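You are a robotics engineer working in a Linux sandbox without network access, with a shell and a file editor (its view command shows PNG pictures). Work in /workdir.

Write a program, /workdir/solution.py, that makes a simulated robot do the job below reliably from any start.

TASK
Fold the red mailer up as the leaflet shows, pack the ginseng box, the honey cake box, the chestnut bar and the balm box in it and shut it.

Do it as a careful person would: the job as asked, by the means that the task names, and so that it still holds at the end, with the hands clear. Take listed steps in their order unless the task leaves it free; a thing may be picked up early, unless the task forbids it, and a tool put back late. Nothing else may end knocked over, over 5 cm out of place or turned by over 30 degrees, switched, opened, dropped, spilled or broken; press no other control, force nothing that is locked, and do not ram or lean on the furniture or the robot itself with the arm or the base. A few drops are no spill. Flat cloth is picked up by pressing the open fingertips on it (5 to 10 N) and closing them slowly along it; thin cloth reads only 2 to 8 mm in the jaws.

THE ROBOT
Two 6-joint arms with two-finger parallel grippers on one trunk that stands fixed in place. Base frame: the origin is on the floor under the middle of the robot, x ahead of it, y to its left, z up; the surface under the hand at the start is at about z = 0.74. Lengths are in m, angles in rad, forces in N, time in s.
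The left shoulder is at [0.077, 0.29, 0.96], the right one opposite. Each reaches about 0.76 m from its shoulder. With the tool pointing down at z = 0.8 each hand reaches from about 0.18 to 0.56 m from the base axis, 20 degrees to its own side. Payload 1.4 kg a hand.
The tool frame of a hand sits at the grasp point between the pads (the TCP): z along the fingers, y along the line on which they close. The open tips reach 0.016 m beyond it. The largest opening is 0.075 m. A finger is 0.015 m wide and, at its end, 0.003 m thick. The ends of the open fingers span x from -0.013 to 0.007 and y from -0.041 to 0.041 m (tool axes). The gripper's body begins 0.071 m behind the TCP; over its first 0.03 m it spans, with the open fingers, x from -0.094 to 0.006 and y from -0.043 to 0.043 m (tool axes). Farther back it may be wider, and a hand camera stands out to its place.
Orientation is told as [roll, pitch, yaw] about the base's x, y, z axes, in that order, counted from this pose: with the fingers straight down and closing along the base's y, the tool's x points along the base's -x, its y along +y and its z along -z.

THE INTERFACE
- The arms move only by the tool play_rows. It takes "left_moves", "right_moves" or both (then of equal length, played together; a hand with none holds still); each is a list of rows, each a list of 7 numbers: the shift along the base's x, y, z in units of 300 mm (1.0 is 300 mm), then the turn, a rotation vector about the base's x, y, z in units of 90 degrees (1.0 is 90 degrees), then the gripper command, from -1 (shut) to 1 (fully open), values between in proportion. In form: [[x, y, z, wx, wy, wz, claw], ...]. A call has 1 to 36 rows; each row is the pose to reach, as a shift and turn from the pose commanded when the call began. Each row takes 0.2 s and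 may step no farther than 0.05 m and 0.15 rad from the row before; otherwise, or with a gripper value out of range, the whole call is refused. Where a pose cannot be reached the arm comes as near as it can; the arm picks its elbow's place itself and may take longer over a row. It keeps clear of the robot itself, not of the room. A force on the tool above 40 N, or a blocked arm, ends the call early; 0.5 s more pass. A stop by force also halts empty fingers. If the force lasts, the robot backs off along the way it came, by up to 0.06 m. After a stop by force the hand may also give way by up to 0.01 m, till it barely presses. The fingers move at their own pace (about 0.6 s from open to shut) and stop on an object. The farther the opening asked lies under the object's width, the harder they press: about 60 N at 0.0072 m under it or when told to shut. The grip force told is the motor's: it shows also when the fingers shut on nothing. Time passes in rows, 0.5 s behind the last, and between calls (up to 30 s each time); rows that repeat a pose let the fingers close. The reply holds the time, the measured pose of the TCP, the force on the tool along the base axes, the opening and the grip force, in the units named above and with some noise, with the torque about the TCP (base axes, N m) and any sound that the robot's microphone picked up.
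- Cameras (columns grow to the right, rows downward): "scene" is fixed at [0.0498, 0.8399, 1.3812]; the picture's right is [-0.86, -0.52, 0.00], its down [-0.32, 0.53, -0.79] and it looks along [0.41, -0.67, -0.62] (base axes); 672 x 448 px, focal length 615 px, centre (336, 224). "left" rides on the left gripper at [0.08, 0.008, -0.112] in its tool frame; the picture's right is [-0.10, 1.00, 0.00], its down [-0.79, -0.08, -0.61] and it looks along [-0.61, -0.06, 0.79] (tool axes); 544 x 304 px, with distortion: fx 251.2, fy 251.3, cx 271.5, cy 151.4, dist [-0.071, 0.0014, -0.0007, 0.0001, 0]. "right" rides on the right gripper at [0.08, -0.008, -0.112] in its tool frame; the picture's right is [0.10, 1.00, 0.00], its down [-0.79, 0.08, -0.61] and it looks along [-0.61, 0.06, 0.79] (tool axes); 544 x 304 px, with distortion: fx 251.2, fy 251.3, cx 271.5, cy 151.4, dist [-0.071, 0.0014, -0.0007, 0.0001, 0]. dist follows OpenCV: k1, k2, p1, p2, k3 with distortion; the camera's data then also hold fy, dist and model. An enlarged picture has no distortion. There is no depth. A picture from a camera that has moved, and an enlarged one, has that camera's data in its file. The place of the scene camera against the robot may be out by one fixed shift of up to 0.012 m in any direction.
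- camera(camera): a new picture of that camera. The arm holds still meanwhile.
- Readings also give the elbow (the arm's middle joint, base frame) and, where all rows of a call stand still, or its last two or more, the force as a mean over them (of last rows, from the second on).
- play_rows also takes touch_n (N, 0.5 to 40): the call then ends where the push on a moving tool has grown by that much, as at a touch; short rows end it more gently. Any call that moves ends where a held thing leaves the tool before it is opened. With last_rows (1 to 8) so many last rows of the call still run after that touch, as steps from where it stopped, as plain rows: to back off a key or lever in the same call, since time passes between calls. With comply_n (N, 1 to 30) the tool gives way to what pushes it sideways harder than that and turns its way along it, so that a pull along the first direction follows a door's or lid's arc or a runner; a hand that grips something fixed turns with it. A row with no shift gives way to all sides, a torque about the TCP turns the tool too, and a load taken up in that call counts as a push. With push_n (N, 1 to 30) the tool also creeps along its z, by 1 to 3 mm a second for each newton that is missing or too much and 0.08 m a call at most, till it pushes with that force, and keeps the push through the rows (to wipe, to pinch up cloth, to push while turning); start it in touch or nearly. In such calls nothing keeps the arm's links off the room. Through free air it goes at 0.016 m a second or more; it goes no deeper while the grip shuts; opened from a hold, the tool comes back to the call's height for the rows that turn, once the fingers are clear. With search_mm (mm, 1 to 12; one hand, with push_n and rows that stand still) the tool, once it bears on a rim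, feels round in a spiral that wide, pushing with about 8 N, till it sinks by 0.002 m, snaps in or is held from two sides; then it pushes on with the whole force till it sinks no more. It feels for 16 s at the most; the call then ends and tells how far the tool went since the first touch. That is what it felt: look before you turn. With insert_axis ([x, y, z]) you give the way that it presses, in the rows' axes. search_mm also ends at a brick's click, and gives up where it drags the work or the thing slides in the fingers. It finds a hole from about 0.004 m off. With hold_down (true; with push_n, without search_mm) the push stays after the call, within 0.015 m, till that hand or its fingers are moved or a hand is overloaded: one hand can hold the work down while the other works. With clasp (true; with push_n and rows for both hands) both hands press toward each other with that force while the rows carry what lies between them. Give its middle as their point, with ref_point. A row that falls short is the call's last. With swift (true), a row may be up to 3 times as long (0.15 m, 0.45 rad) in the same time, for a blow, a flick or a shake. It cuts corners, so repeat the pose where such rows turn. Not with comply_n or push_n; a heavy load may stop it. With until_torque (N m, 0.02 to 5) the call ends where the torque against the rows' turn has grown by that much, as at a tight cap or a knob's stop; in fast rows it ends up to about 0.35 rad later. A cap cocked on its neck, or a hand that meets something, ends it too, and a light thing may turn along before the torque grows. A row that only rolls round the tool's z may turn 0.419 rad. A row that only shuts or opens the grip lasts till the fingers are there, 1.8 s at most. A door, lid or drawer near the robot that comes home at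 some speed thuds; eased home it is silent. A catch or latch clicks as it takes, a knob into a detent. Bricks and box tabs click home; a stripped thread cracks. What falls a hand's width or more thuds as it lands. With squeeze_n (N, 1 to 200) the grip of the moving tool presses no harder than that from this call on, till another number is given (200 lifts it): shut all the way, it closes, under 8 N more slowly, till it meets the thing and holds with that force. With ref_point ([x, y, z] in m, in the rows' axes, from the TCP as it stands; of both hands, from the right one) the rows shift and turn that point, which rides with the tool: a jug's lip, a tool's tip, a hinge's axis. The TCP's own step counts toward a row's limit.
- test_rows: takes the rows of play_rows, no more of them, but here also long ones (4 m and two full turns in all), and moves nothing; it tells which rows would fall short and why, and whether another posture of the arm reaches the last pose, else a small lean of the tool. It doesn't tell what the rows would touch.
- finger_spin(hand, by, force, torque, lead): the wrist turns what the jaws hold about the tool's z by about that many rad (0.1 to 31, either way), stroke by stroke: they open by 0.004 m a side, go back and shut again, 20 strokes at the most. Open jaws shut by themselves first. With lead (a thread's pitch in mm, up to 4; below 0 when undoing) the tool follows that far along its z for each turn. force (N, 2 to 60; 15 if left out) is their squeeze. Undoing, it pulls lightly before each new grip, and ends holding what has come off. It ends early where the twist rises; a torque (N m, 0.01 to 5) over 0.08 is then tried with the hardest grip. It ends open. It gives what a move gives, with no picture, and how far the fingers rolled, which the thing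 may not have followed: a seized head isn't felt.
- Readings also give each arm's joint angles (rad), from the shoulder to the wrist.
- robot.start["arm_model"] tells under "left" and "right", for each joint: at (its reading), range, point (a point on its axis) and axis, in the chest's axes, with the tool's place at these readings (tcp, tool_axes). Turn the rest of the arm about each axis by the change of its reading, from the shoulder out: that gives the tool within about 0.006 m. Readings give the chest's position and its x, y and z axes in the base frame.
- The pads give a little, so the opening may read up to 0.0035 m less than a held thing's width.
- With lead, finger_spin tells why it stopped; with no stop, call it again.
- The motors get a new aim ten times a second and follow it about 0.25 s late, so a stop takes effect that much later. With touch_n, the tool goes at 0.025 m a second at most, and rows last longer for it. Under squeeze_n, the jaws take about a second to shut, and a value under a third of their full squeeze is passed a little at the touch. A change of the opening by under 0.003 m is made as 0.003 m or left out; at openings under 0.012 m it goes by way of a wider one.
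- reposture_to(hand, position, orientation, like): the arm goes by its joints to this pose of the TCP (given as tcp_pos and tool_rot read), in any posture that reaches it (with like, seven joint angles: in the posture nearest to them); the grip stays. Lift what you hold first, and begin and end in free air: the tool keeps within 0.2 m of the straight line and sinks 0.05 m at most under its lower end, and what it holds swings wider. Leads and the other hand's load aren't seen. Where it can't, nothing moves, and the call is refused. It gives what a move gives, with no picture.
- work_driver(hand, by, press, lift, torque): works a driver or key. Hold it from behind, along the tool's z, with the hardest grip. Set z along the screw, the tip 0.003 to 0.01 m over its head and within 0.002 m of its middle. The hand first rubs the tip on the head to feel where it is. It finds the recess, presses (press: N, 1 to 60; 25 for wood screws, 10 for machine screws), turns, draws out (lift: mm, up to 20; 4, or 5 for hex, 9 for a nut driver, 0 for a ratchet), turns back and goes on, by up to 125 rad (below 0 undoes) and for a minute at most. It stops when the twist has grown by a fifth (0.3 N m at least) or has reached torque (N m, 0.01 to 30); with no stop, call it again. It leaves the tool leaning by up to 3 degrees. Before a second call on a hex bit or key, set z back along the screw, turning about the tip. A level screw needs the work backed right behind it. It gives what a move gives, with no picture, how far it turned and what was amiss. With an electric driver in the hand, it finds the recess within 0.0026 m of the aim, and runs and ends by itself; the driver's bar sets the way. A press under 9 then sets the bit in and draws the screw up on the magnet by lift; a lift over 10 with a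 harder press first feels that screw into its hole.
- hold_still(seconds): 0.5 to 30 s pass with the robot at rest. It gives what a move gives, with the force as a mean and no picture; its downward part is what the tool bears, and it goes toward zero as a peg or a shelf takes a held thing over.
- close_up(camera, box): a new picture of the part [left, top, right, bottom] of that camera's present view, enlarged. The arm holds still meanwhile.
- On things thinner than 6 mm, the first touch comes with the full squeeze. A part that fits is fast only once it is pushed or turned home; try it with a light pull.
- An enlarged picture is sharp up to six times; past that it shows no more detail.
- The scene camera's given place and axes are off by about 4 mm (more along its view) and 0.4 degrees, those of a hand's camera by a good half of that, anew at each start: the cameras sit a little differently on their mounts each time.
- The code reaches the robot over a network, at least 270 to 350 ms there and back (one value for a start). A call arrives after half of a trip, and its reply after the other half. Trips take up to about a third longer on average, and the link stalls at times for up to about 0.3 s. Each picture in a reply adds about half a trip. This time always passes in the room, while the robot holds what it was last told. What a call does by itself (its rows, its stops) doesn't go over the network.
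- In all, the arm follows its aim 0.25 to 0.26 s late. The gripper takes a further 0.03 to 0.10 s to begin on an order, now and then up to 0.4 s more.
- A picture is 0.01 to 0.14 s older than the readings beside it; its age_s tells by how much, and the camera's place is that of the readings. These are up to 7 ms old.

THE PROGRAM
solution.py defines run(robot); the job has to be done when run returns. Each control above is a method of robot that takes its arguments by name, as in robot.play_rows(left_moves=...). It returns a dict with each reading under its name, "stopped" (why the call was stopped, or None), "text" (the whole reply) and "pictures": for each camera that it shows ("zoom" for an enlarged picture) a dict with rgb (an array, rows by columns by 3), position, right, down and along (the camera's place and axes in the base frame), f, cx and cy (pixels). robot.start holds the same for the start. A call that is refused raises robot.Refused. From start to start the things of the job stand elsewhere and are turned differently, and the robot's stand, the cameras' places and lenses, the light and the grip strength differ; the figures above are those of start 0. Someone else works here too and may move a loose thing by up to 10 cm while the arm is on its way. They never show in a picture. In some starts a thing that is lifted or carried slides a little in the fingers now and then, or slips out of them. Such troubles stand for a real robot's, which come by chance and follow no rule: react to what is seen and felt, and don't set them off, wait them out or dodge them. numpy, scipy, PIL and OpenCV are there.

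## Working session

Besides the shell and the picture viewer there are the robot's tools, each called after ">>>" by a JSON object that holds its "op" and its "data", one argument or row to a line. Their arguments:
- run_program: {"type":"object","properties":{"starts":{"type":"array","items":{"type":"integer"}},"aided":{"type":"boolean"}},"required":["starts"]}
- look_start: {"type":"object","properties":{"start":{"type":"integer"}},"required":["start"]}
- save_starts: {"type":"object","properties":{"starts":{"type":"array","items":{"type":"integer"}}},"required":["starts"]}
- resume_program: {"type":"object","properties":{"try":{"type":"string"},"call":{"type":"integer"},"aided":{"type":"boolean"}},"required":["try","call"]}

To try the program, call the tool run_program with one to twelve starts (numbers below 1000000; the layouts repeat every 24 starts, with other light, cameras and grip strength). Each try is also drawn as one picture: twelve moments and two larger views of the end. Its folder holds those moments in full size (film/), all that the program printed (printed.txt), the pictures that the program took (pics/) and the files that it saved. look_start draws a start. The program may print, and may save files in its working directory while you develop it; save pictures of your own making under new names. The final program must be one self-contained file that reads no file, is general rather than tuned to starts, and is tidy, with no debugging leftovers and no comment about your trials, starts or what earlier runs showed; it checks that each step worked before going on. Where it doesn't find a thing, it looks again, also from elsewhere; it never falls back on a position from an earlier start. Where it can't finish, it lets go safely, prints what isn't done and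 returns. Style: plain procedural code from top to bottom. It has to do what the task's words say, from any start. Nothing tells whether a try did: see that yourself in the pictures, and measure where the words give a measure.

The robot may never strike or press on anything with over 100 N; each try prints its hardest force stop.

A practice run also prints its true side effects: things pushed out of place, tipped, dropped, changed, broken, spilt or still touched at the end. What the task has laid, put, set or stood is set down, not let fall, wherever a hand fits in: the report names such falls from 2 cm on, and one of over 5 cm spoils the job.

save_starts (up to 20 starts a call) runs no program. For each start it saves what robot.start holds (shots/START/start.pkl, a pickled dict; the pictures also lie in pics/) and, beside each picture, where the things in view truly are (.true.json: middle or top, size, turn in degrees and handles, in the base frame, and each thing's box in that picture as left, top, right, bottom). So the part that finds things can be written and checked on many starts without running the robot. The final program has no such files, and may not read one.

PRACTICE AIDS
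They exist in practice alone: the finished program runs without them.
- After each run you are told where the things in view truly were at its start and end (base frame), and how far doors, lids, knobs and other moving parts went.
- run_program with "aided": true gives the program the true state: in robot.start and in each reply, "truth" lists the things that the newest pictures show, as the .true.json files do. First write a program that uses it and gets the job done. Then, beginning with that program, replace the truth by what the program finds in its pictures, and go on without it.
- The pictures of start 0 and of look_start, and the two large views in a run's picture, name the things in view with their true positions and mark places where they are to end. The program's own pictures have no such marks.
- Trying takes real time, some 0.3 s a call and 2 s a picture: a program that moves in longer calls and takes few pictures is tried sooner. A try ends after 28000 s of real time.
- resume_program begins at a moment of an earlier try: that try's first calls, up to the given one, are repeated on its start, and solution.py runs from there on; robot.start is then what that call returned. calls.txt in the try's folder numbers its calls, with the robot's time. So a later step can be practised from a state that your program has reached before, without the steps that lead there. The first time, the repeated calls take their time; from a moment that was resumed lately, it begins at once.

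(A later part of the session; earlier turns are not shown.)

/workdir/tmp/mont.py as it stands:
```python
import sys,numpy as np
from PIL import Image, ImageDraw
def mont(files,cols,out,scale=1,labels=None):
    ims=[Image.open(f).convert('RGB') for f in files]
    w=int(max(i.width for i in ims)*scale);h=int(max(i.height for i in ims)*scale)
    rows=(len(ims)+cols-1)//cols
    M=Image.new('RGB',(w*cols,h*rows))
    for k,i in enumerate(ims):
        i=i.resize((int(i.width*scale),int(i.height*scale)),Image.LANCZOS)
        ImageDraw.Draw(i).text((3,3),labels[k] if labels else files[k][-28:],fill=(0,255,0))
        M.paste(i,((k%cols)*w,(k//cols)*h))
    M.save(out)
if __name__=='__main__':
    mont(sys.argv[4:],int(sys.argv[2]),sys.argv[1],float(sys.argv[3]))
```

View /workdir/tmp/m2.png

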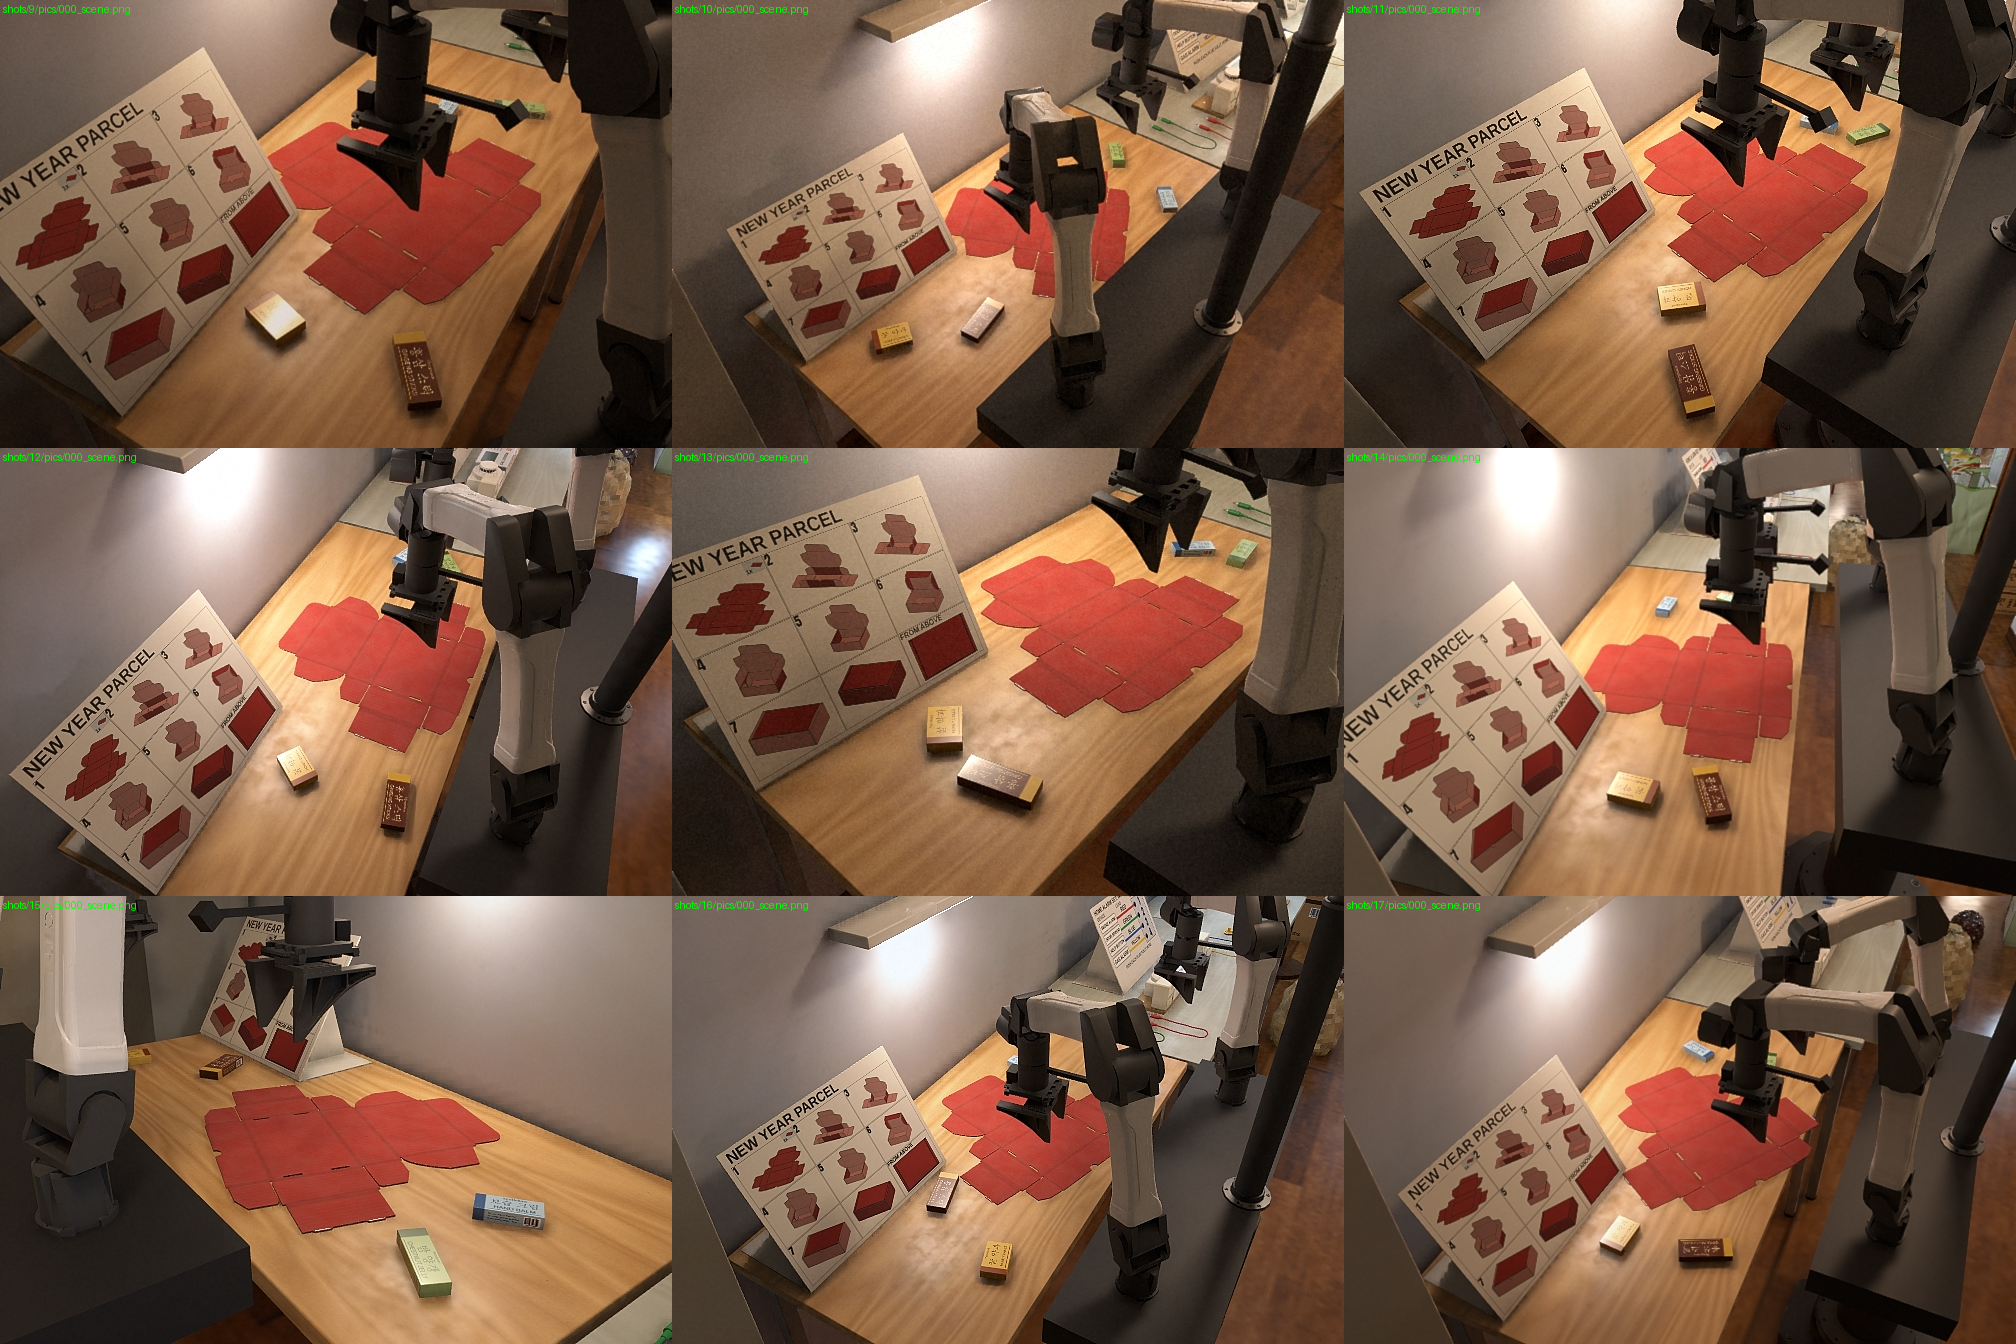

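View /workdir/tmp/m3.png

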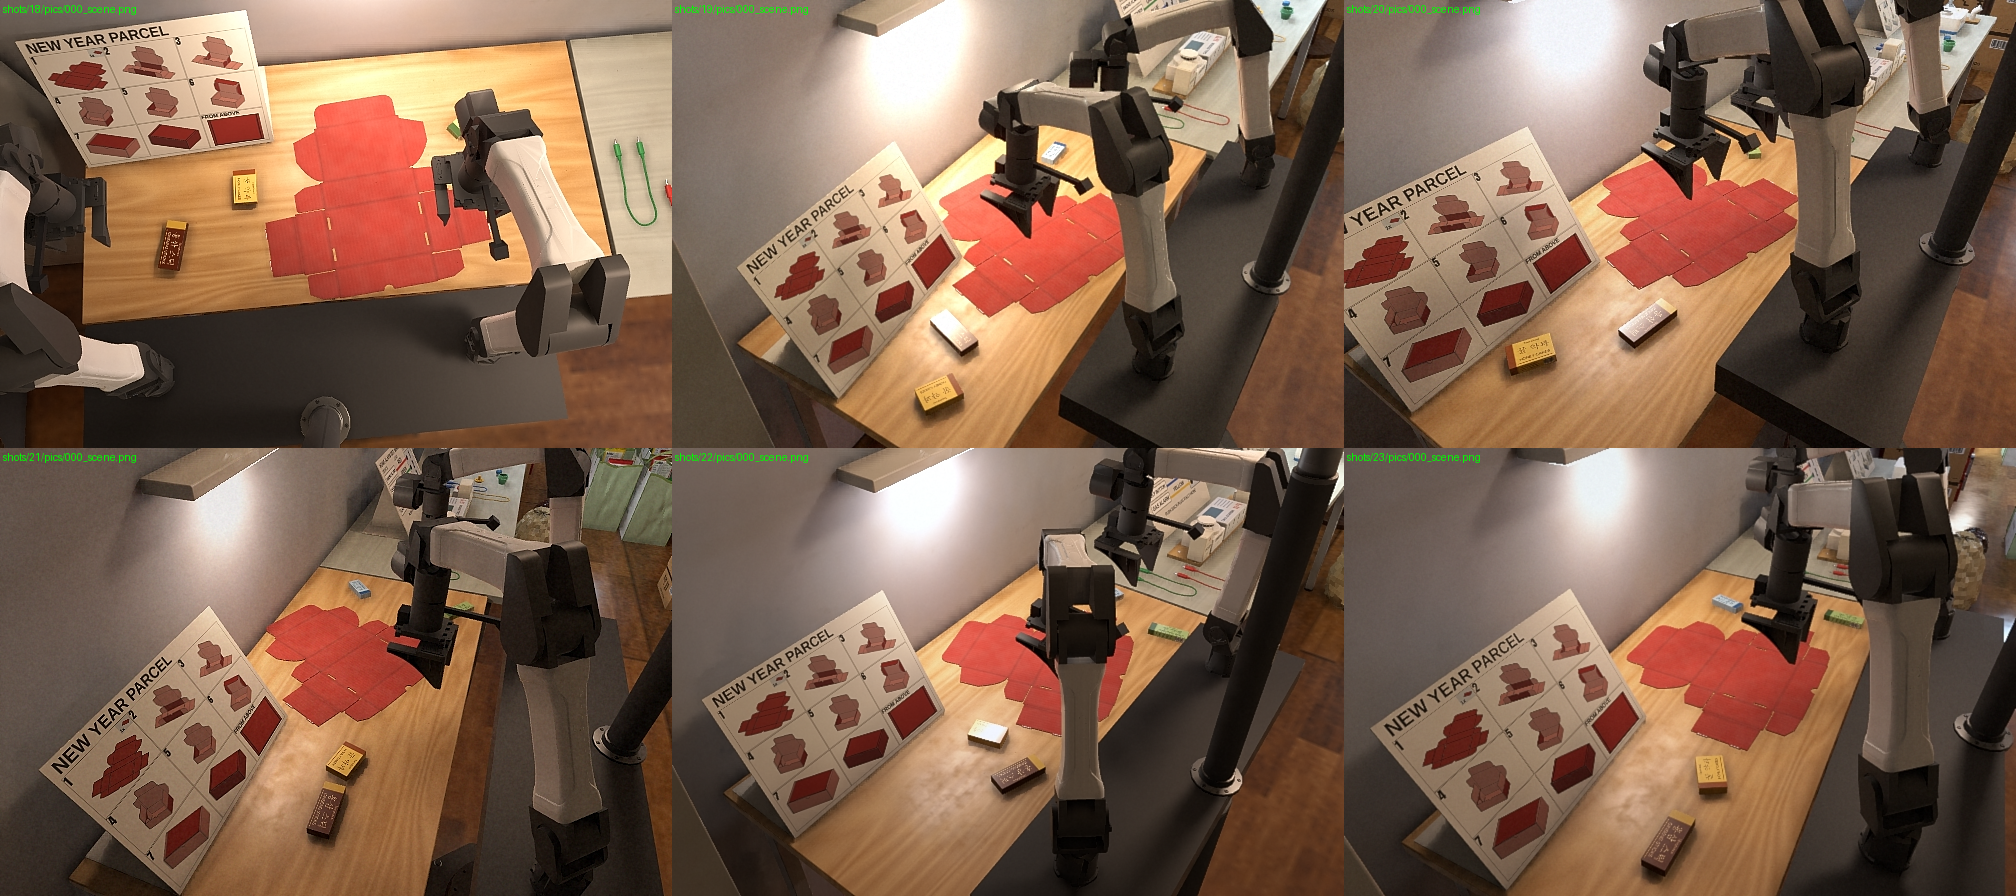

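```bash
cd /workdir; cat > solution.py <<'E'
import numpy as np
from PIL import Image
def run(robot):
    print([m for m in dir(robot) if not m.startswith('_')])
    for n,b in dict(a=[20,30,150,120],b=[130,10,270,110],c=[50,80,190,170],d=[150,70,280,160],e=[250,80,500,310], f=[255,180,375,300], g=[280,85,430,200]).items():
        r=robot.close_up(camera='scene',box=b)
        p=r['pictures']['zoom']; print(n,p['rgb'].shape,{k:v for k,v in p.items() if k!='rgb'}, r['t'] if 't' in r else None)
    print(r['text'])
    print(r.keys())
    for t in r.get('truth',[]): print(t)
E
```

```text
(no output)
```

>>> {"op": "run_program", "data": {
  "starts": [18],
  "aided": true
}}

```text
start 18: the program ran to its end; ended at 4 s after 7 calls; force stops 0; side effects: none; picture: runs/003_start18/film.png
truly, at the start (base frame, m): red mailer middle [0.317, -0.143, 0.741], turned -85.0 degrees; ginseng box middle [0.324, 0.3, 0.749], turned 167.0 degrees; red mailer inside top [0.321, -0.142, 0.743], turned -85.0 degrees; honey cake box middle [0.441, 0.139, 0.749], turned 179.0 degrees; chestnut bar middle [0.555, -0.375, 0.748], turned -54.0 degrees; balm box middle [0.381, -0.444, 0.749], turned 13.0 degrees; red mailer right outer wall middle [0.329, -0.282, 0.741], turned to 0.0 degrees (shut 90.0, open 0.0); red mailer right front ear middle [0.232, -0.285, 0.741], turned to -0.0 degrees (shut 90.0, open 0.0); red mailer right wall top middle [0.331, -0.317, 0.741], turned to 0.0 degrees (shut 90.0, open 0.0); red mailer right inner wall middle [0.334, -0.351, 0.741], turned to 0.0 degrees (shut 90.0, open 0.0); red mailer right back ear middle [0.425, -0.269, 0.741], turned to 0.0 degrees (shut 90.0, open 0.0); red mailer front wall middle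 [0.22, -0.151, 0.741], turned to 0.0 degrees (shut 90.0, open 0.0); red mailer back wall middle [0.415, -0.135, 0.741], turned to -0.0 degrees (shut 90.0, open 0.0); red mailer right lid wing middle [0.522, -0.247, 0.741], turned to 0.0 degrees (shut 90.0, open 0.0); red mailer left front ear middle [0.209, -0.016, 0.741], turned to -0.0 degrees (shut 90.0, open 0.0); red mailer lid middle [0.511, -0.127, 0.741], turned to -0.0 degrees (shut 90.0, open 0.0)
truly, at the end (base frame, m): red mailer middle [0.317, -0.143, 0.741], turned -85.0 degrees; ginseng box middle [0.324, 0.3, 0.749], turned 167.0 degrees; red mailer inside top [0.321, -0.142, 0.743], turned -85.0 degrees; honey cake box middle [0.441, 0.139, 0.749], turned 179.0 degrees; chestnut bar middle [0.555, -0.375, 0.748], turned -54.0 degrees; balm box middle [0.381, -0.444, 0.749], turned 13.0 degrees; red mailer right outer wall middle [0.329, -0.282, 0.741], turned to 0.0 degrees (shut 90.0, open 0.0); red mailer right front ear middle [0.232, -0.285, 0.741], turned to -0.0 degrees (shut 90.0, open 0.0); red mailer right wall top middle [0.331, -0.317, 0.741], turned to 0.0 degrees (shut 90.0, open 0.0); red mailer right inner wall middle [0.334, -0.351, 0.741], turned to 0.0 degrees (shut 90.0, open 0.0); red mailer right back ear middle [0.425, -0.269, 0.741], turned to 0.0 degrees (shut 90.0, open 0.0); red mailer front wall middle [0.22, -0.151, 0.741], turned to 0.0 degrees (shut 90.0, open 0.0); red mailer back wall middle [0.415, -0.135, 0.741], turned to -0.0 degrees (shut 90.0, open 0.0); red mailer right lid wing middle [0.522, -0.247, 0.741], turned to 0.0 degrees (shut 90.0, open 0.0); red mailer left front ear middle [0.209, -0.016, 0.741], turned to -0.0 degrees (shut 90.0, open 0.0);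 red mailer lid middle [0.511, -0.127, 0.741], turned to -0.0 degrees (shut 90.0, open 0.0)
truly, parts that move: red mailer right outer wall turns from 90 (shut) to 0 (open) degrees: 0 at the start, 0 to 0 on the way, 0 at the end; red mailer right front ear turns from 90 (shut) to 0 (open) degrees: -0 at the start, -0 to -0 on the way, -0 at the end; red mailer right wall top turns from 90 (shut) to 0 (open) degrees: 0 at the start, 0 to 0 on the way, 0 at the end; red mailer right inner wall turns from 90 (shut) to 0 (open) degrees: 0 at the start, 0 to 0 on the way, 0 at the end; red mailer right back ear turns from 90 (shut) to 0 (open) degrees: 0 at the start, 0 to 0 on the way, 0 at the end; red mailer front wall turns from 90 (shut) to 0 (open) degrees: 0 at the start, 0 to 0 on the way, 0 at the end; red mailer back wall turns from 90 (shut) to 0 (open) degrees: -0 at the start, -0 to -0 on the way, -0 at the end; red mailer right lid wing turns from 90 (shut) to 0 (open) degrees: 0 at the start, 0 to 0 on the way, 0 at the end
106], 'yaw': -85.0}
{'name': 'honey cake box', 'centre': [0.441, 0.139, 0.749], 'size': [0.075, 0.05, 0.018], 'yaw': 179.0, 'tilt': 0, 'foot_top_z': [0.74, 0.758]}
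{'name': 'chestnut bar', 'centre': [0.555, -0.375, 0.748], 'size': [0.1, 0.034, 0.017], 'yaw': -54.0, 'tilt': 0, 'foot_top_z': [0.74, 0.757]}
{'name': 'balm box', 'centre': [0.381, -0.444, 0.749], 'size': [0.085, 0.036, 0.018], 'yaw': 13.0, 'tilt': 0, 'foot_top_z': [0.74, 0.758]}
{'name': 'red mailer right outer wall', 'centre': [0.329, -0.282, 0.741], 'moves': 'turns', 'axis': [-1.0, -0.08, 0.0], 'pivot': [0.326, -0.251, 0.741], 'now': 0.0, 'shut_open': [90.0, 0.0]}
{'name': 'red mailer right front ear', 'centre': [0.232, -0.285, 0.741], 'handles': [[0.238, -0.309, 0.741]], 'moves': 'turns', 'axis': [-1.0, -0.08, 0.0], 'pivot': [0.227, -0.256, 0.741], 'now': -0.0, 'shut_open': [90.0, 0.0]}
{'name': 'red mailer right wall top', 'centre': [0.331, -0.317, 0.741], 'moves': 'turns', 'axis': [-1.0, -0.08, 0.0], 'pivot': [0.331, -0.314, 0.741], 'now': 0.0, 'shut_open': [90.0, 0.0]}
{'name': 'red mailer right inner wall', 'centre': [0.334, -0.351, 0.741], 'handles': [[0.336, -0.374, 0.741]], 'moves': 'turns', 'axis': [-1.0, -0.08, 0.0], 'pivot': [0.332, -0.32, 0.741], 'now': 0.0, 'shut_open': [90.0, 0.0]}
{'name': 'red mailer right back ear', 'centre': [0.425, -0.269, 0.741], 'handles': [[0.423, -0.294, 0.741]], 'moves': 'turns', 'axis': [-1.0, -0.08, 0.0], 'pivot': [0.424, -0.239, 0.741], 'now': 0.0, 'shut_open': [90.0, 0.0]}
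{'name': 'red mailer front wall', 'centre': [0.22, -0.151, 0.741], 'moves': 'turns', 'axis': [-0.08, 1.0, 0.0], 'pivot': [0.251, -0.148, 0.741], 'now': 0.0, 'shut_open': [90.0, 0.0]}
{'name': 'red mailer back wall', 'centre': [0.415, -0.135, 0.741], 'moves': 'turns', 'axis': [0.08, -1.0, 0.0], 'pivot': [0.383, -0.137, 0.741], 'now': -0.0, 'shut_open': [90.0, 0.0]}
{'name': 'red mailer right lid wing', 'centre': [0.522, -0.247, 0.741], 'handles': [[0.539, -0.268, 0.741]], 'moves': 'turns', 'axis': [-1.0, -0.08, 0.0], 'pivot': [0.517, -0.224, 0.741], 'now': 0.0, 'shut_open': [90.0, 0.0]}
{'name': 'red mailer left front ear', 'centre': [0.209, -0.016, 0.741], 'handles': [[0.211, 0.008, 0.741]], 'moves': 'turns', 'axis': [1.0, 0.08, 0.0], 'pivot': [0.21, -0.046, 0.741], 'now': -0.0, 'shut_open': [90.0, 0.0]}
{'name': 'red mailer lid', 'centre': [0.511, -0.127, 0.741], 'moves': 'turns', 'axis': [0.08, -1.0, 0.0], 'pivot': [0.446, -0.132, 0.741], 'now': -0.0, 'shut_open': [90.0, 0.0]}
```

```bash
cd /workdir; ls -R runs/003_start18 | head -50; head -12 runs/003_start18/printed.txt | cut -c1-400; cat runs/003_start18/calls.txt; python3 tmp/mont.py tmp/m1.png 2 1 $(ls runs/003_start18/pics/*zoom*.png | head -4)
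```

```text
runs/003_start18:
calls.txt
film
film.png
pics
printed.txt
solution.py

runs/003_start18/film:
00_0s.png
01_0s.png
02_0s.png
03_0s.png
04_0s.png
05_0s.png
06_4s.png
07_4s.png
08_4s.png
09_4s.png
10_4s.png
11_4s.png

runs/003_start18/pics:
000_left.json
000_left.png
000_right.json
000_right.png
000_scene.json
000_scene.png
001_zoom.json
001_zoom.png
002_zoom.json
002_zoom.png
003_zoom.json
003_zoom.png
004_zoom.json
004_zoom.png
005_zoom.json
005_zoom.png
006_zoom.json
006_zoom.png
007_zoom.json
007_zoom.png
['Refused', 'start']
a (448, 672, 3) {'position': array([ 0.0995, -0.0364,  1.8155]), 'right': array([-0.0878, -0.9961,  0.    ]), 'down': array([-0.9717,  0.0856, -0.22  ]), 'along': array([ 0.2192, -0.0193, -0.9755]), 'f': 2491.0, 'cx': 1585.4, 'cy': 965.7, 'age_s': 0.03} None
b (448, 672, 3) {'position': array([ 0.0995, -0.0364,  1.8155]), 'right': array([-0.0878, -0.9961,  0.    ]), 'down': array([-0.9717,  0.0856, -0.22  ]), 'along': array([ 0.2192, -0.0193, -0.9755]), 'f': 2241.9, 'cx': 945.3, 'cy': 958.7, 'age_s': 0.024} None
c (448, 672, 3) {'position': array([ 0.0995, -0.0364,  1.8155]), 'right': array([-0.0878, -0.9961,  0.    ]), 'down': array([-0.9717,  0.0856, -0.22  ]), 'along': array([ 0.2192, -0.0193, -0.9755]), 'f': 2402.0, 'cx': 1372.8, 'cy': 699.2, 'age_s': 0.052} None
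d (448, 672, 3) {'position': array([ 0.0995, -0.0364,  1.8155]), 'right': array([-0.0878, -0.9961,  0.    ]), 'down': array([-0.9717,  0.0856, -0.22  ]), 'along': array([ 0.2192, -0.0193, -0.9755]), 'f': 2491.0, 'cx': 938.3, 'cy': 766.6, 'age_s': 0.033} None
e (448, 672, 3) {'position': array([ 0.0995, -0.0364,  1.8155]), 'right': array([-0.0878, -0.9961,  0.    ]), 'down': array([-0.9717,  0.0856, -0.22  ]), 'along': array([ 0.2192, -0.0193, -0.9755]), 'f': 974.7, 'cx': 260.0, 'cy': 280.5, 'age_s': 0.037} None
f (448, 672, 3) {'position': array([ 0.0995, -0.0364,  1.8155]), 'right': array([-0.0878, -0.9961,  0.    ]), 'down': array([-0.9717,  0.0856, -0.22  ]), 'along': array([ 0.2192, -0.0193, -0.9755]), 'f': 1868.2, 'cx': 414.4, 'cy': 164.3, 'age_s': 0.054} None
g (448, 672, 3) {'position': array([ 0.0995, -0.0364,  1.8155]), 'right': array([-0.0878, -0.9961,  0.    ]), 'down': array([-0.9717,  0.0856, -0.22  ]), 'along': array([ 0.2192, -0.0193, -0.9755]), 'f': 1949.4, 'cx': 262.0, 'cy': 541.5, 'age_s': 0.045} None
3.90 times; it has an f, cx and cy of its own
dict_keys(['stopped', 'text', '3.90 times; it has an f, cx and cy of its own', 'truth', 'pictures'])
{'name': 'red mailer', 'centre': [0.317, -0.143, 0.741], 'size': [0.216, 0.133, 0.003], 'yaw': -85.0, 'tilt': 0, 'foot_top_z': [0.74, 0.743]}
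{'name': 'ginseng box', 'centre': [0.324, 0.3, 0.749], 'size': [0.105, 0.042, 0.018], 'yaw': 167.0, 'tilt': 0, 'foot_top_z': [0.74, 0.758]}
1 0.2 s close_up
2 0.6 s close_up
3 1.2 s close_up
4 1.9 s close_up
5 2.3 s close_up
6 2.8 s close_up
7 3.3 s close_up
```

View /workdir/tmp/m1.png

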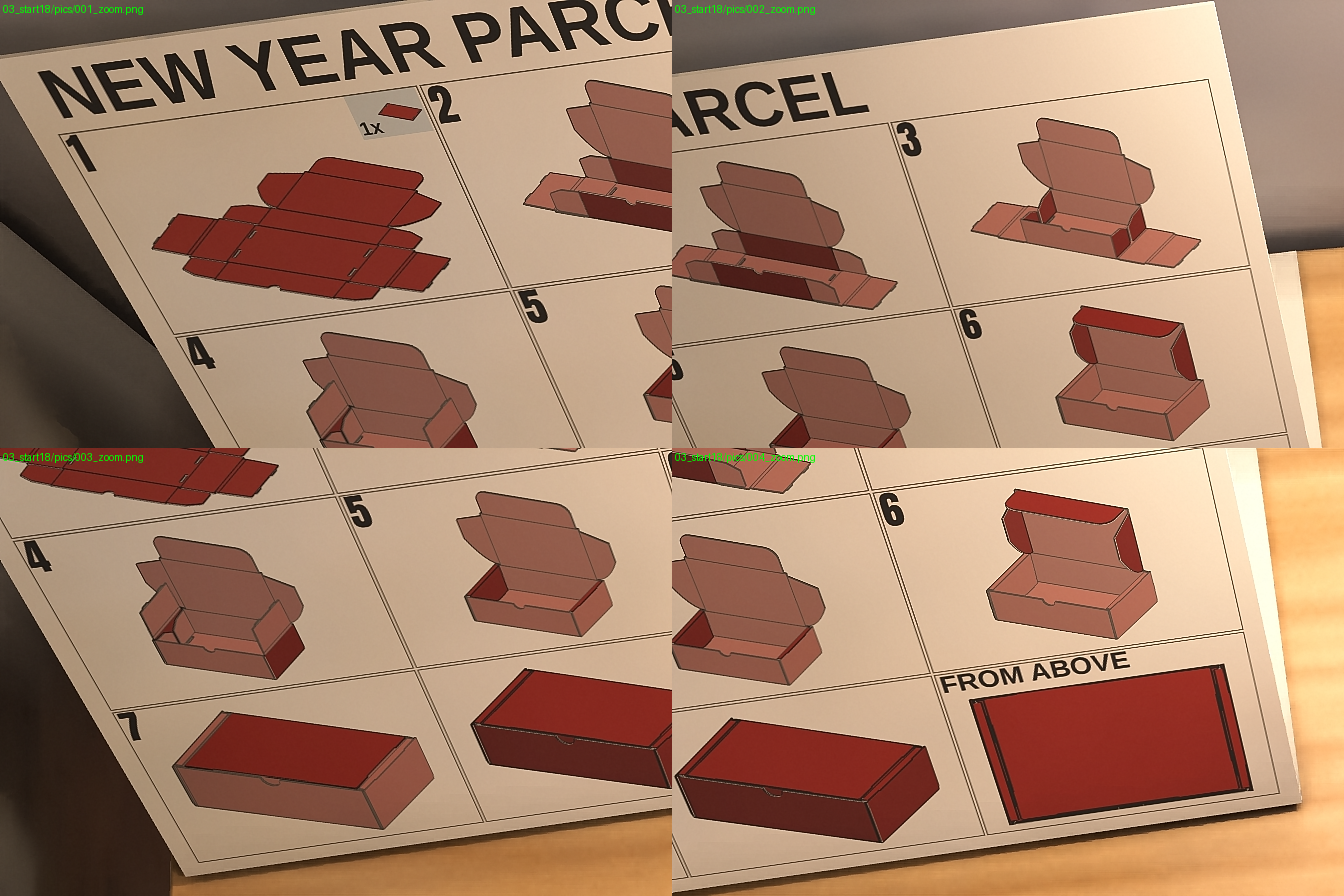

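```bash
cd /workdir; python3 tmp/mont.py tmp/m1.png 2 1.3 $(ls runs/003_start18/pics/*zoom*.png | tail -3) runs/003_start18/film/11_4s.png; python3 -c "
from PIL import Image
print(Image.open('runs/003_start18/film.png').size, Image.open('runs/003_start18/film/11_4s.png').size)"
```

```text
(1280, 1000) (640, 400)
```

View /workdir/tmp/m1.png

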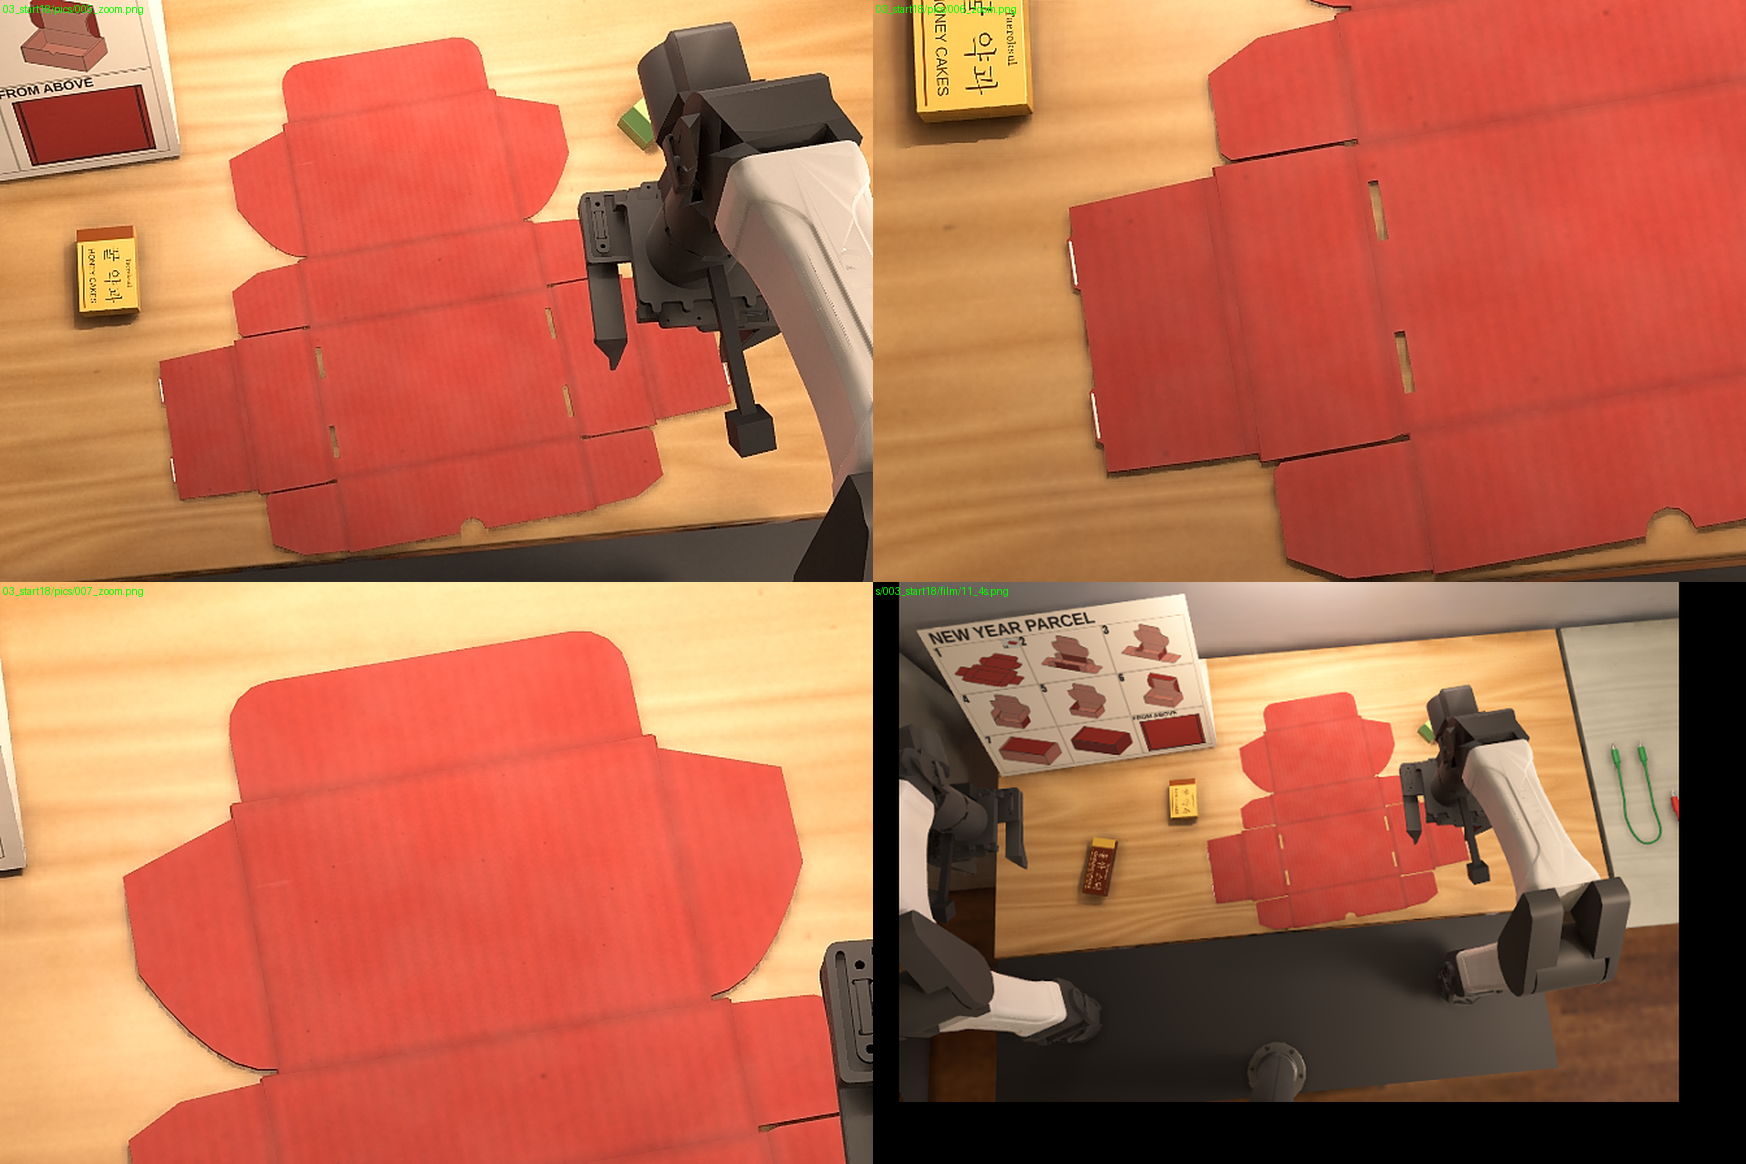

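```bash
cd /workdir; python3 - <<'E'
import json,pickle,numpy as np,collections
acc=collections.defaultdict(lambda:collections.defaultdict(list))
for s in range(24):
    th={}
    for c in ['scene','left','right']:
        for t in json.load(open(f'shots/{s}/pics/000_{c}.true.json'))['things']: th[t['name']]=t
    m=th['red mailer'];a=np.radians(m['yaw']);c=np.array(m['centre'])
    R=np.array([[np.cos(a),np.sin(a),0],[-np.sin(a),np.cos(a),0],[0,0,1]])
    for n,t in th.items():
        if n.startswith('red mailer '):
            for k in ['centre','pivot','top']:
                if k in t: acc[n][k].append(R@(np.array(t[k])-c))
            if 'handles' in t: acc[n]['handle'].append(R@(np.array(t['handles'][0])-c))
            if 'axis' in t: acc[n]['axis'].append(R@(np.array(t['axis']))/1000)
np.set_printoptions(precision=1,suppress=True)
for n in sorted(acc):
    print(n[11:].ljust(18),len(acc[n].get('centre',[])),' '.join(f"{k}={np.mean(v,0)*1000}" for k,v in acc[n].items()))
E
```

```text
back wall          10 centre=[-0.2 98.1  0. ] pivot=[-0.4 66.5  0. ] axis=[1. 0. 0.]
front wall         24 centre=[  0.1 -97.8   0. ] pivot=[ -0.  -66.5   0. ] axis=[-1. -0.  0.]
inside             0 top=[-0.  4.  2.]
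left back ear      10 centre=[-135.    96.2    0. ] pivot=[-105.2   98.4    0. ] handle=[-159.7   92.2    0. ] axis=[-0.  1.  0.]
left front ear     23 centre=[-134.9  -96.7    0. ] pivot=[-105.1  -98.7    0. ] handle=[-159.5  -92.8    0. ] axis=[-0.  1.  0.]
left inner wall    17 centre=[-209.3   -0.3    0. ] pivot=[-178.2   -0.1    0. ] handle=[-232.5   -0.2    0. ] axis=[-0.  1.  0.]
left lid wing      3 centre=[-120.9  196.     0. ] pivot=[-97.  192.5   0. ] handle=[-143.2  210.4    0. ] axis=[0. 1. 0.]
left outer wall    22 centre=[-140.    -0.1    0. ] pivot=[-108.4   -0.1    0. ] axis=[-0.  1.  0.]
left wall top      19 centre=[-175.    -0.3    0. ] pivot=[-171.4   -0.3    0. ] axis=[-0.  1.  0.]
lid                3 centre=[ -0.1 194.6   0. ] pivot=[ -0.1 129.5   0. ] axis=[ 1. -0.  0.]
right back ear     13 centre=[134.8  96.8   0. ] pivot=[104.8  98.9   0. ] handle=[159.3  92.9   0. ] axis=[ 0. -1.  0.]
right front ear    21 centre=[134.7 -96.7   0. ] pivot=[104.9 -98.7   0. ] handle=[159.5 -92.7   0. ] axis=[ 0. -1.  0.]
right inner wall   19 centre=[209.2   0.1   0.1] pivot=[178.    0.2   0.1] handle=[232.4   0.1   0.1] axis=[ 0. -1.  0.]
right lid wing     5 centre=[120.8 196.    0.2] pivot=[ 97.3 192.7   0.2] handle=[143.2 210.5   0.2] axis=[ 0. -1.  0.]
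right outer wall   20 centre=[140.1   0.    0.1] pivot=[108.3   0.1   0. ] axis=[ 0. -1.  0.]
right wall top     19 centre=[174.8   0.2   0.1] pivot=[171.3   0.1   0.1] axis=[ 0. -1.  0.]
tuck flap          1 centre=[ -0.9 287.2   0. ] pivot=[ -0.9 258.9   0. ] handle=[ -1.2 306.9   0. ] axis=[ 1. -0.  0.]
```

View /workdir/runs/003_start18/film.png

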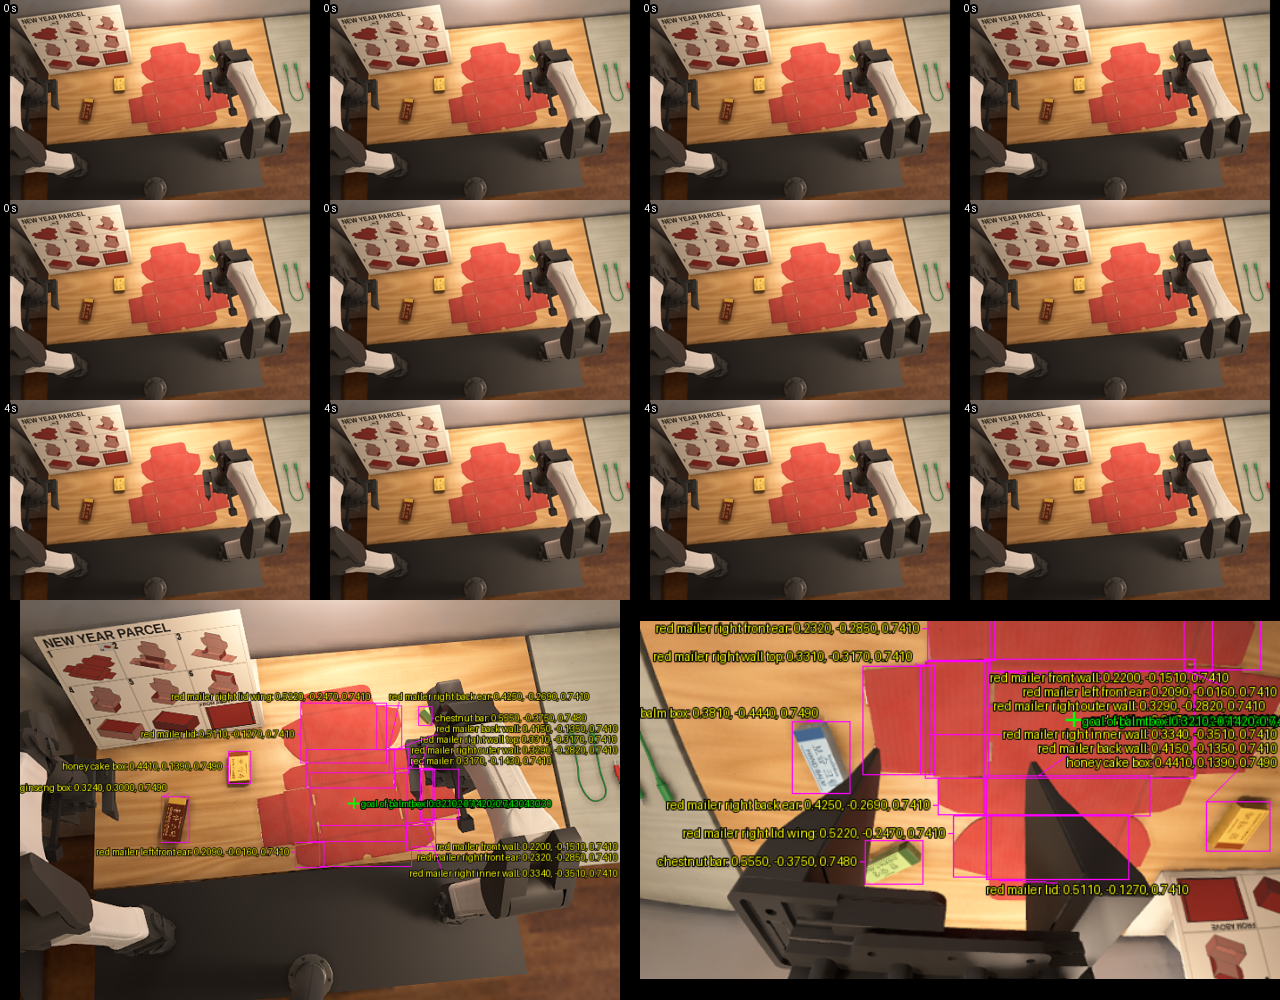

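```bash
cd /workdir
mkdir -p dev; cat > dev/base.py <<'E'
import time
import numpy as np
import cv2
from scipy.spatial.transform import Rotation as Rot
np.set_printoptions(precision=4,suppress=True,linewidth=200)
DOWN=np.diag([-1.,1.,-1.])
HANDS=('left','right')
def rv(v): return Rot.from_rotvec(v).as_matrix()
def lg(R): return Rot.from_matrix(R).as_rotvec()
def rpy(r): return Rot.from_euler('xyz',r).as_matrix()@DOWN
def rad(d): return np.radians(d)
class S: pass
def take(r):
    S.r=r
    for h in HANDS:
        if h+'_tcp_pos' in r:
            S.p[h]=np.array(r[h+'_tcp_pos']);S.R[h]=rpy(r[h+'_tool_rot']);S.f[h]=np.array(r[h+'_ft_force']);S.o[h]=r[h+'_opening']
    for t in r.get('truth',[]): S.truth[t['name']]=t
    return r
def init(robot):
    S.robot=robot;S.p={};S.R={};S.f={};S.o={};S.truth={}
    take(robot.start)
    S.cp={h:S.p[h].copy() for h in HANDS};S.cR={h:S.R[h].copy() for h in HANDS};S.co={h:S.o[h] for h in HANDS}
def play(paths,step=0.03,turn=0.12,hold=0,**kw):
    """paths: hand -> list of (p,R,opening) waypoints, same count"""
    hs=list(paths);n=len(paths[hs[0]])
    cur={h:(S.cp[h],S.cR[h],S.co[h]) for h in hs};seq={h:[] for h in hs}
    for i in range(n):
        k=1;nxt={}
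        for h in hs:
            nxt[h]=tuple(c if w is None else w for c,w in zip(cur[h],paths[h][i]))
            k=max(k,int(np.ceil(np.linalg.norm(nxt[h][0]-cur[h][0])/step)),int(np.ceil(np.linalg.norm(lg(nxt[h][1]@cur[h][1].T))/turn)))
        for h in hs:
            a,b=cur[h],nxt[h];w=lg(b[1]@a[1].T)
            for j in range(1,k+1):
                s=j/k;seq[h].append((a[0]+(np.array(b[0])-a[0])*s,rv(w*s)@a[1],a[2]+(b[2]-a[2])*s))
            cur[h]=(np.array(b[0],float),b[1],b[2])
    for h in hs: seq[h]+=[seq[h][-1]]*hold
    N=len(seq[hs[0]]);i=0
    while i<N:
        j=min(N,i+36)
        for h in hs:
            for m in range(i,j):
                if np.linalg.norm(lg(seq[h][m][1]@S.cR[h].T))>2.9: j=min(j,m);break
        args={h+'_moves':[[*map(float,(p-S.cp[h])/0.3),*map(float,lg(R@S.cR[h].T)/(np.pi/2)),float(np.clip(o/0.0375-1,-1,1))] for p,R,o in seq[h][i:j]] for h in hs}
        r=take(S.robot.play_rows(**args,**kw))
        for h in hs: S.cp[h],S.cR[h],S.co[h]=seq[h][j-1]
        if r['stopped']:
            print('STOPPED',r['stopped'])
            for h in hs: S.cp[h],S.cR[h]=S.p[h].copy(),S.R[h].copy()
            break
        i=j
    return r
def go(h,p=None,R=None,o=None,**kw): return play({h:[(None if p is None else np.array(p,float),R,o)]},**kw)
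def show(tag,hs=HANDS):
    for h in hs: print(tag,h,'t',S.r.get('t'),'p',S.p[h],'err mm',np.round((S.p[h]-S.cp[h])*1e3,1),'rot',np.round(np.degrees(lg(S.R[h]@S.cR[h].T)),1),'f',S.f[h],'o',S.o[h])
E
cat > dev/e1.py <<'E'
def run(robot):
    init(robot)
    t0=time.time()
    r=play({'left':[([0.33,0.2,0.95],DOWN,0.075)],'right':[([0.33,-0.2,0.95],DOWN,0.075)]})
    print(r['text']);print(r.keys(),r['pictures'].keys(),time.time()-t0)
    show('a')
    r=take(robot.hold_still(seconds=1));show('b');print(r['text'])
    for z in (0.9,0.85,0.8,0.85,0.9):
        play({'left':[([0.33,0.2,z],DOWN,0.075)],'right':[([0.33,-0.2,z],DOWN,0.075)]});show('z')
    for k in range(6):
        play({'left':[([0.33+0.002*k,0.2,0.9],DOWN,0.075)],'right':[([0.33,-0.2,0.9-0.002*k],DOWN,0.075)]});show('small')
    print(time.time()-t0)
    r=robot.camera(camera='left');print(r['text'],time.time()-t0)
    print(robot.test_rows(left_moves=[[1.5,0,0,0,0,0,1]])['text'])
    go('left',[0.36,0.05,0.8],DOWN,0.0)
    r=go('left',[0.36,0.05,0.73],touch_n=5);show('touch');print(r['text'])
    r=go('left',S.cp['left']);show('after')
    r=go('left',S.cp['left']+[0,0,0.05]);show('up')
    print(time.time()-t0)
E
cat > mk.sh <<'E'
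#!/bin/bash
cd /workdir; cat "$@" > solution.py; python3 -m py_compile solution.py
E
chmod +x mk.sh; ./mk.sh dev/base.py dev/e1.py
```

```text
(no output)
```

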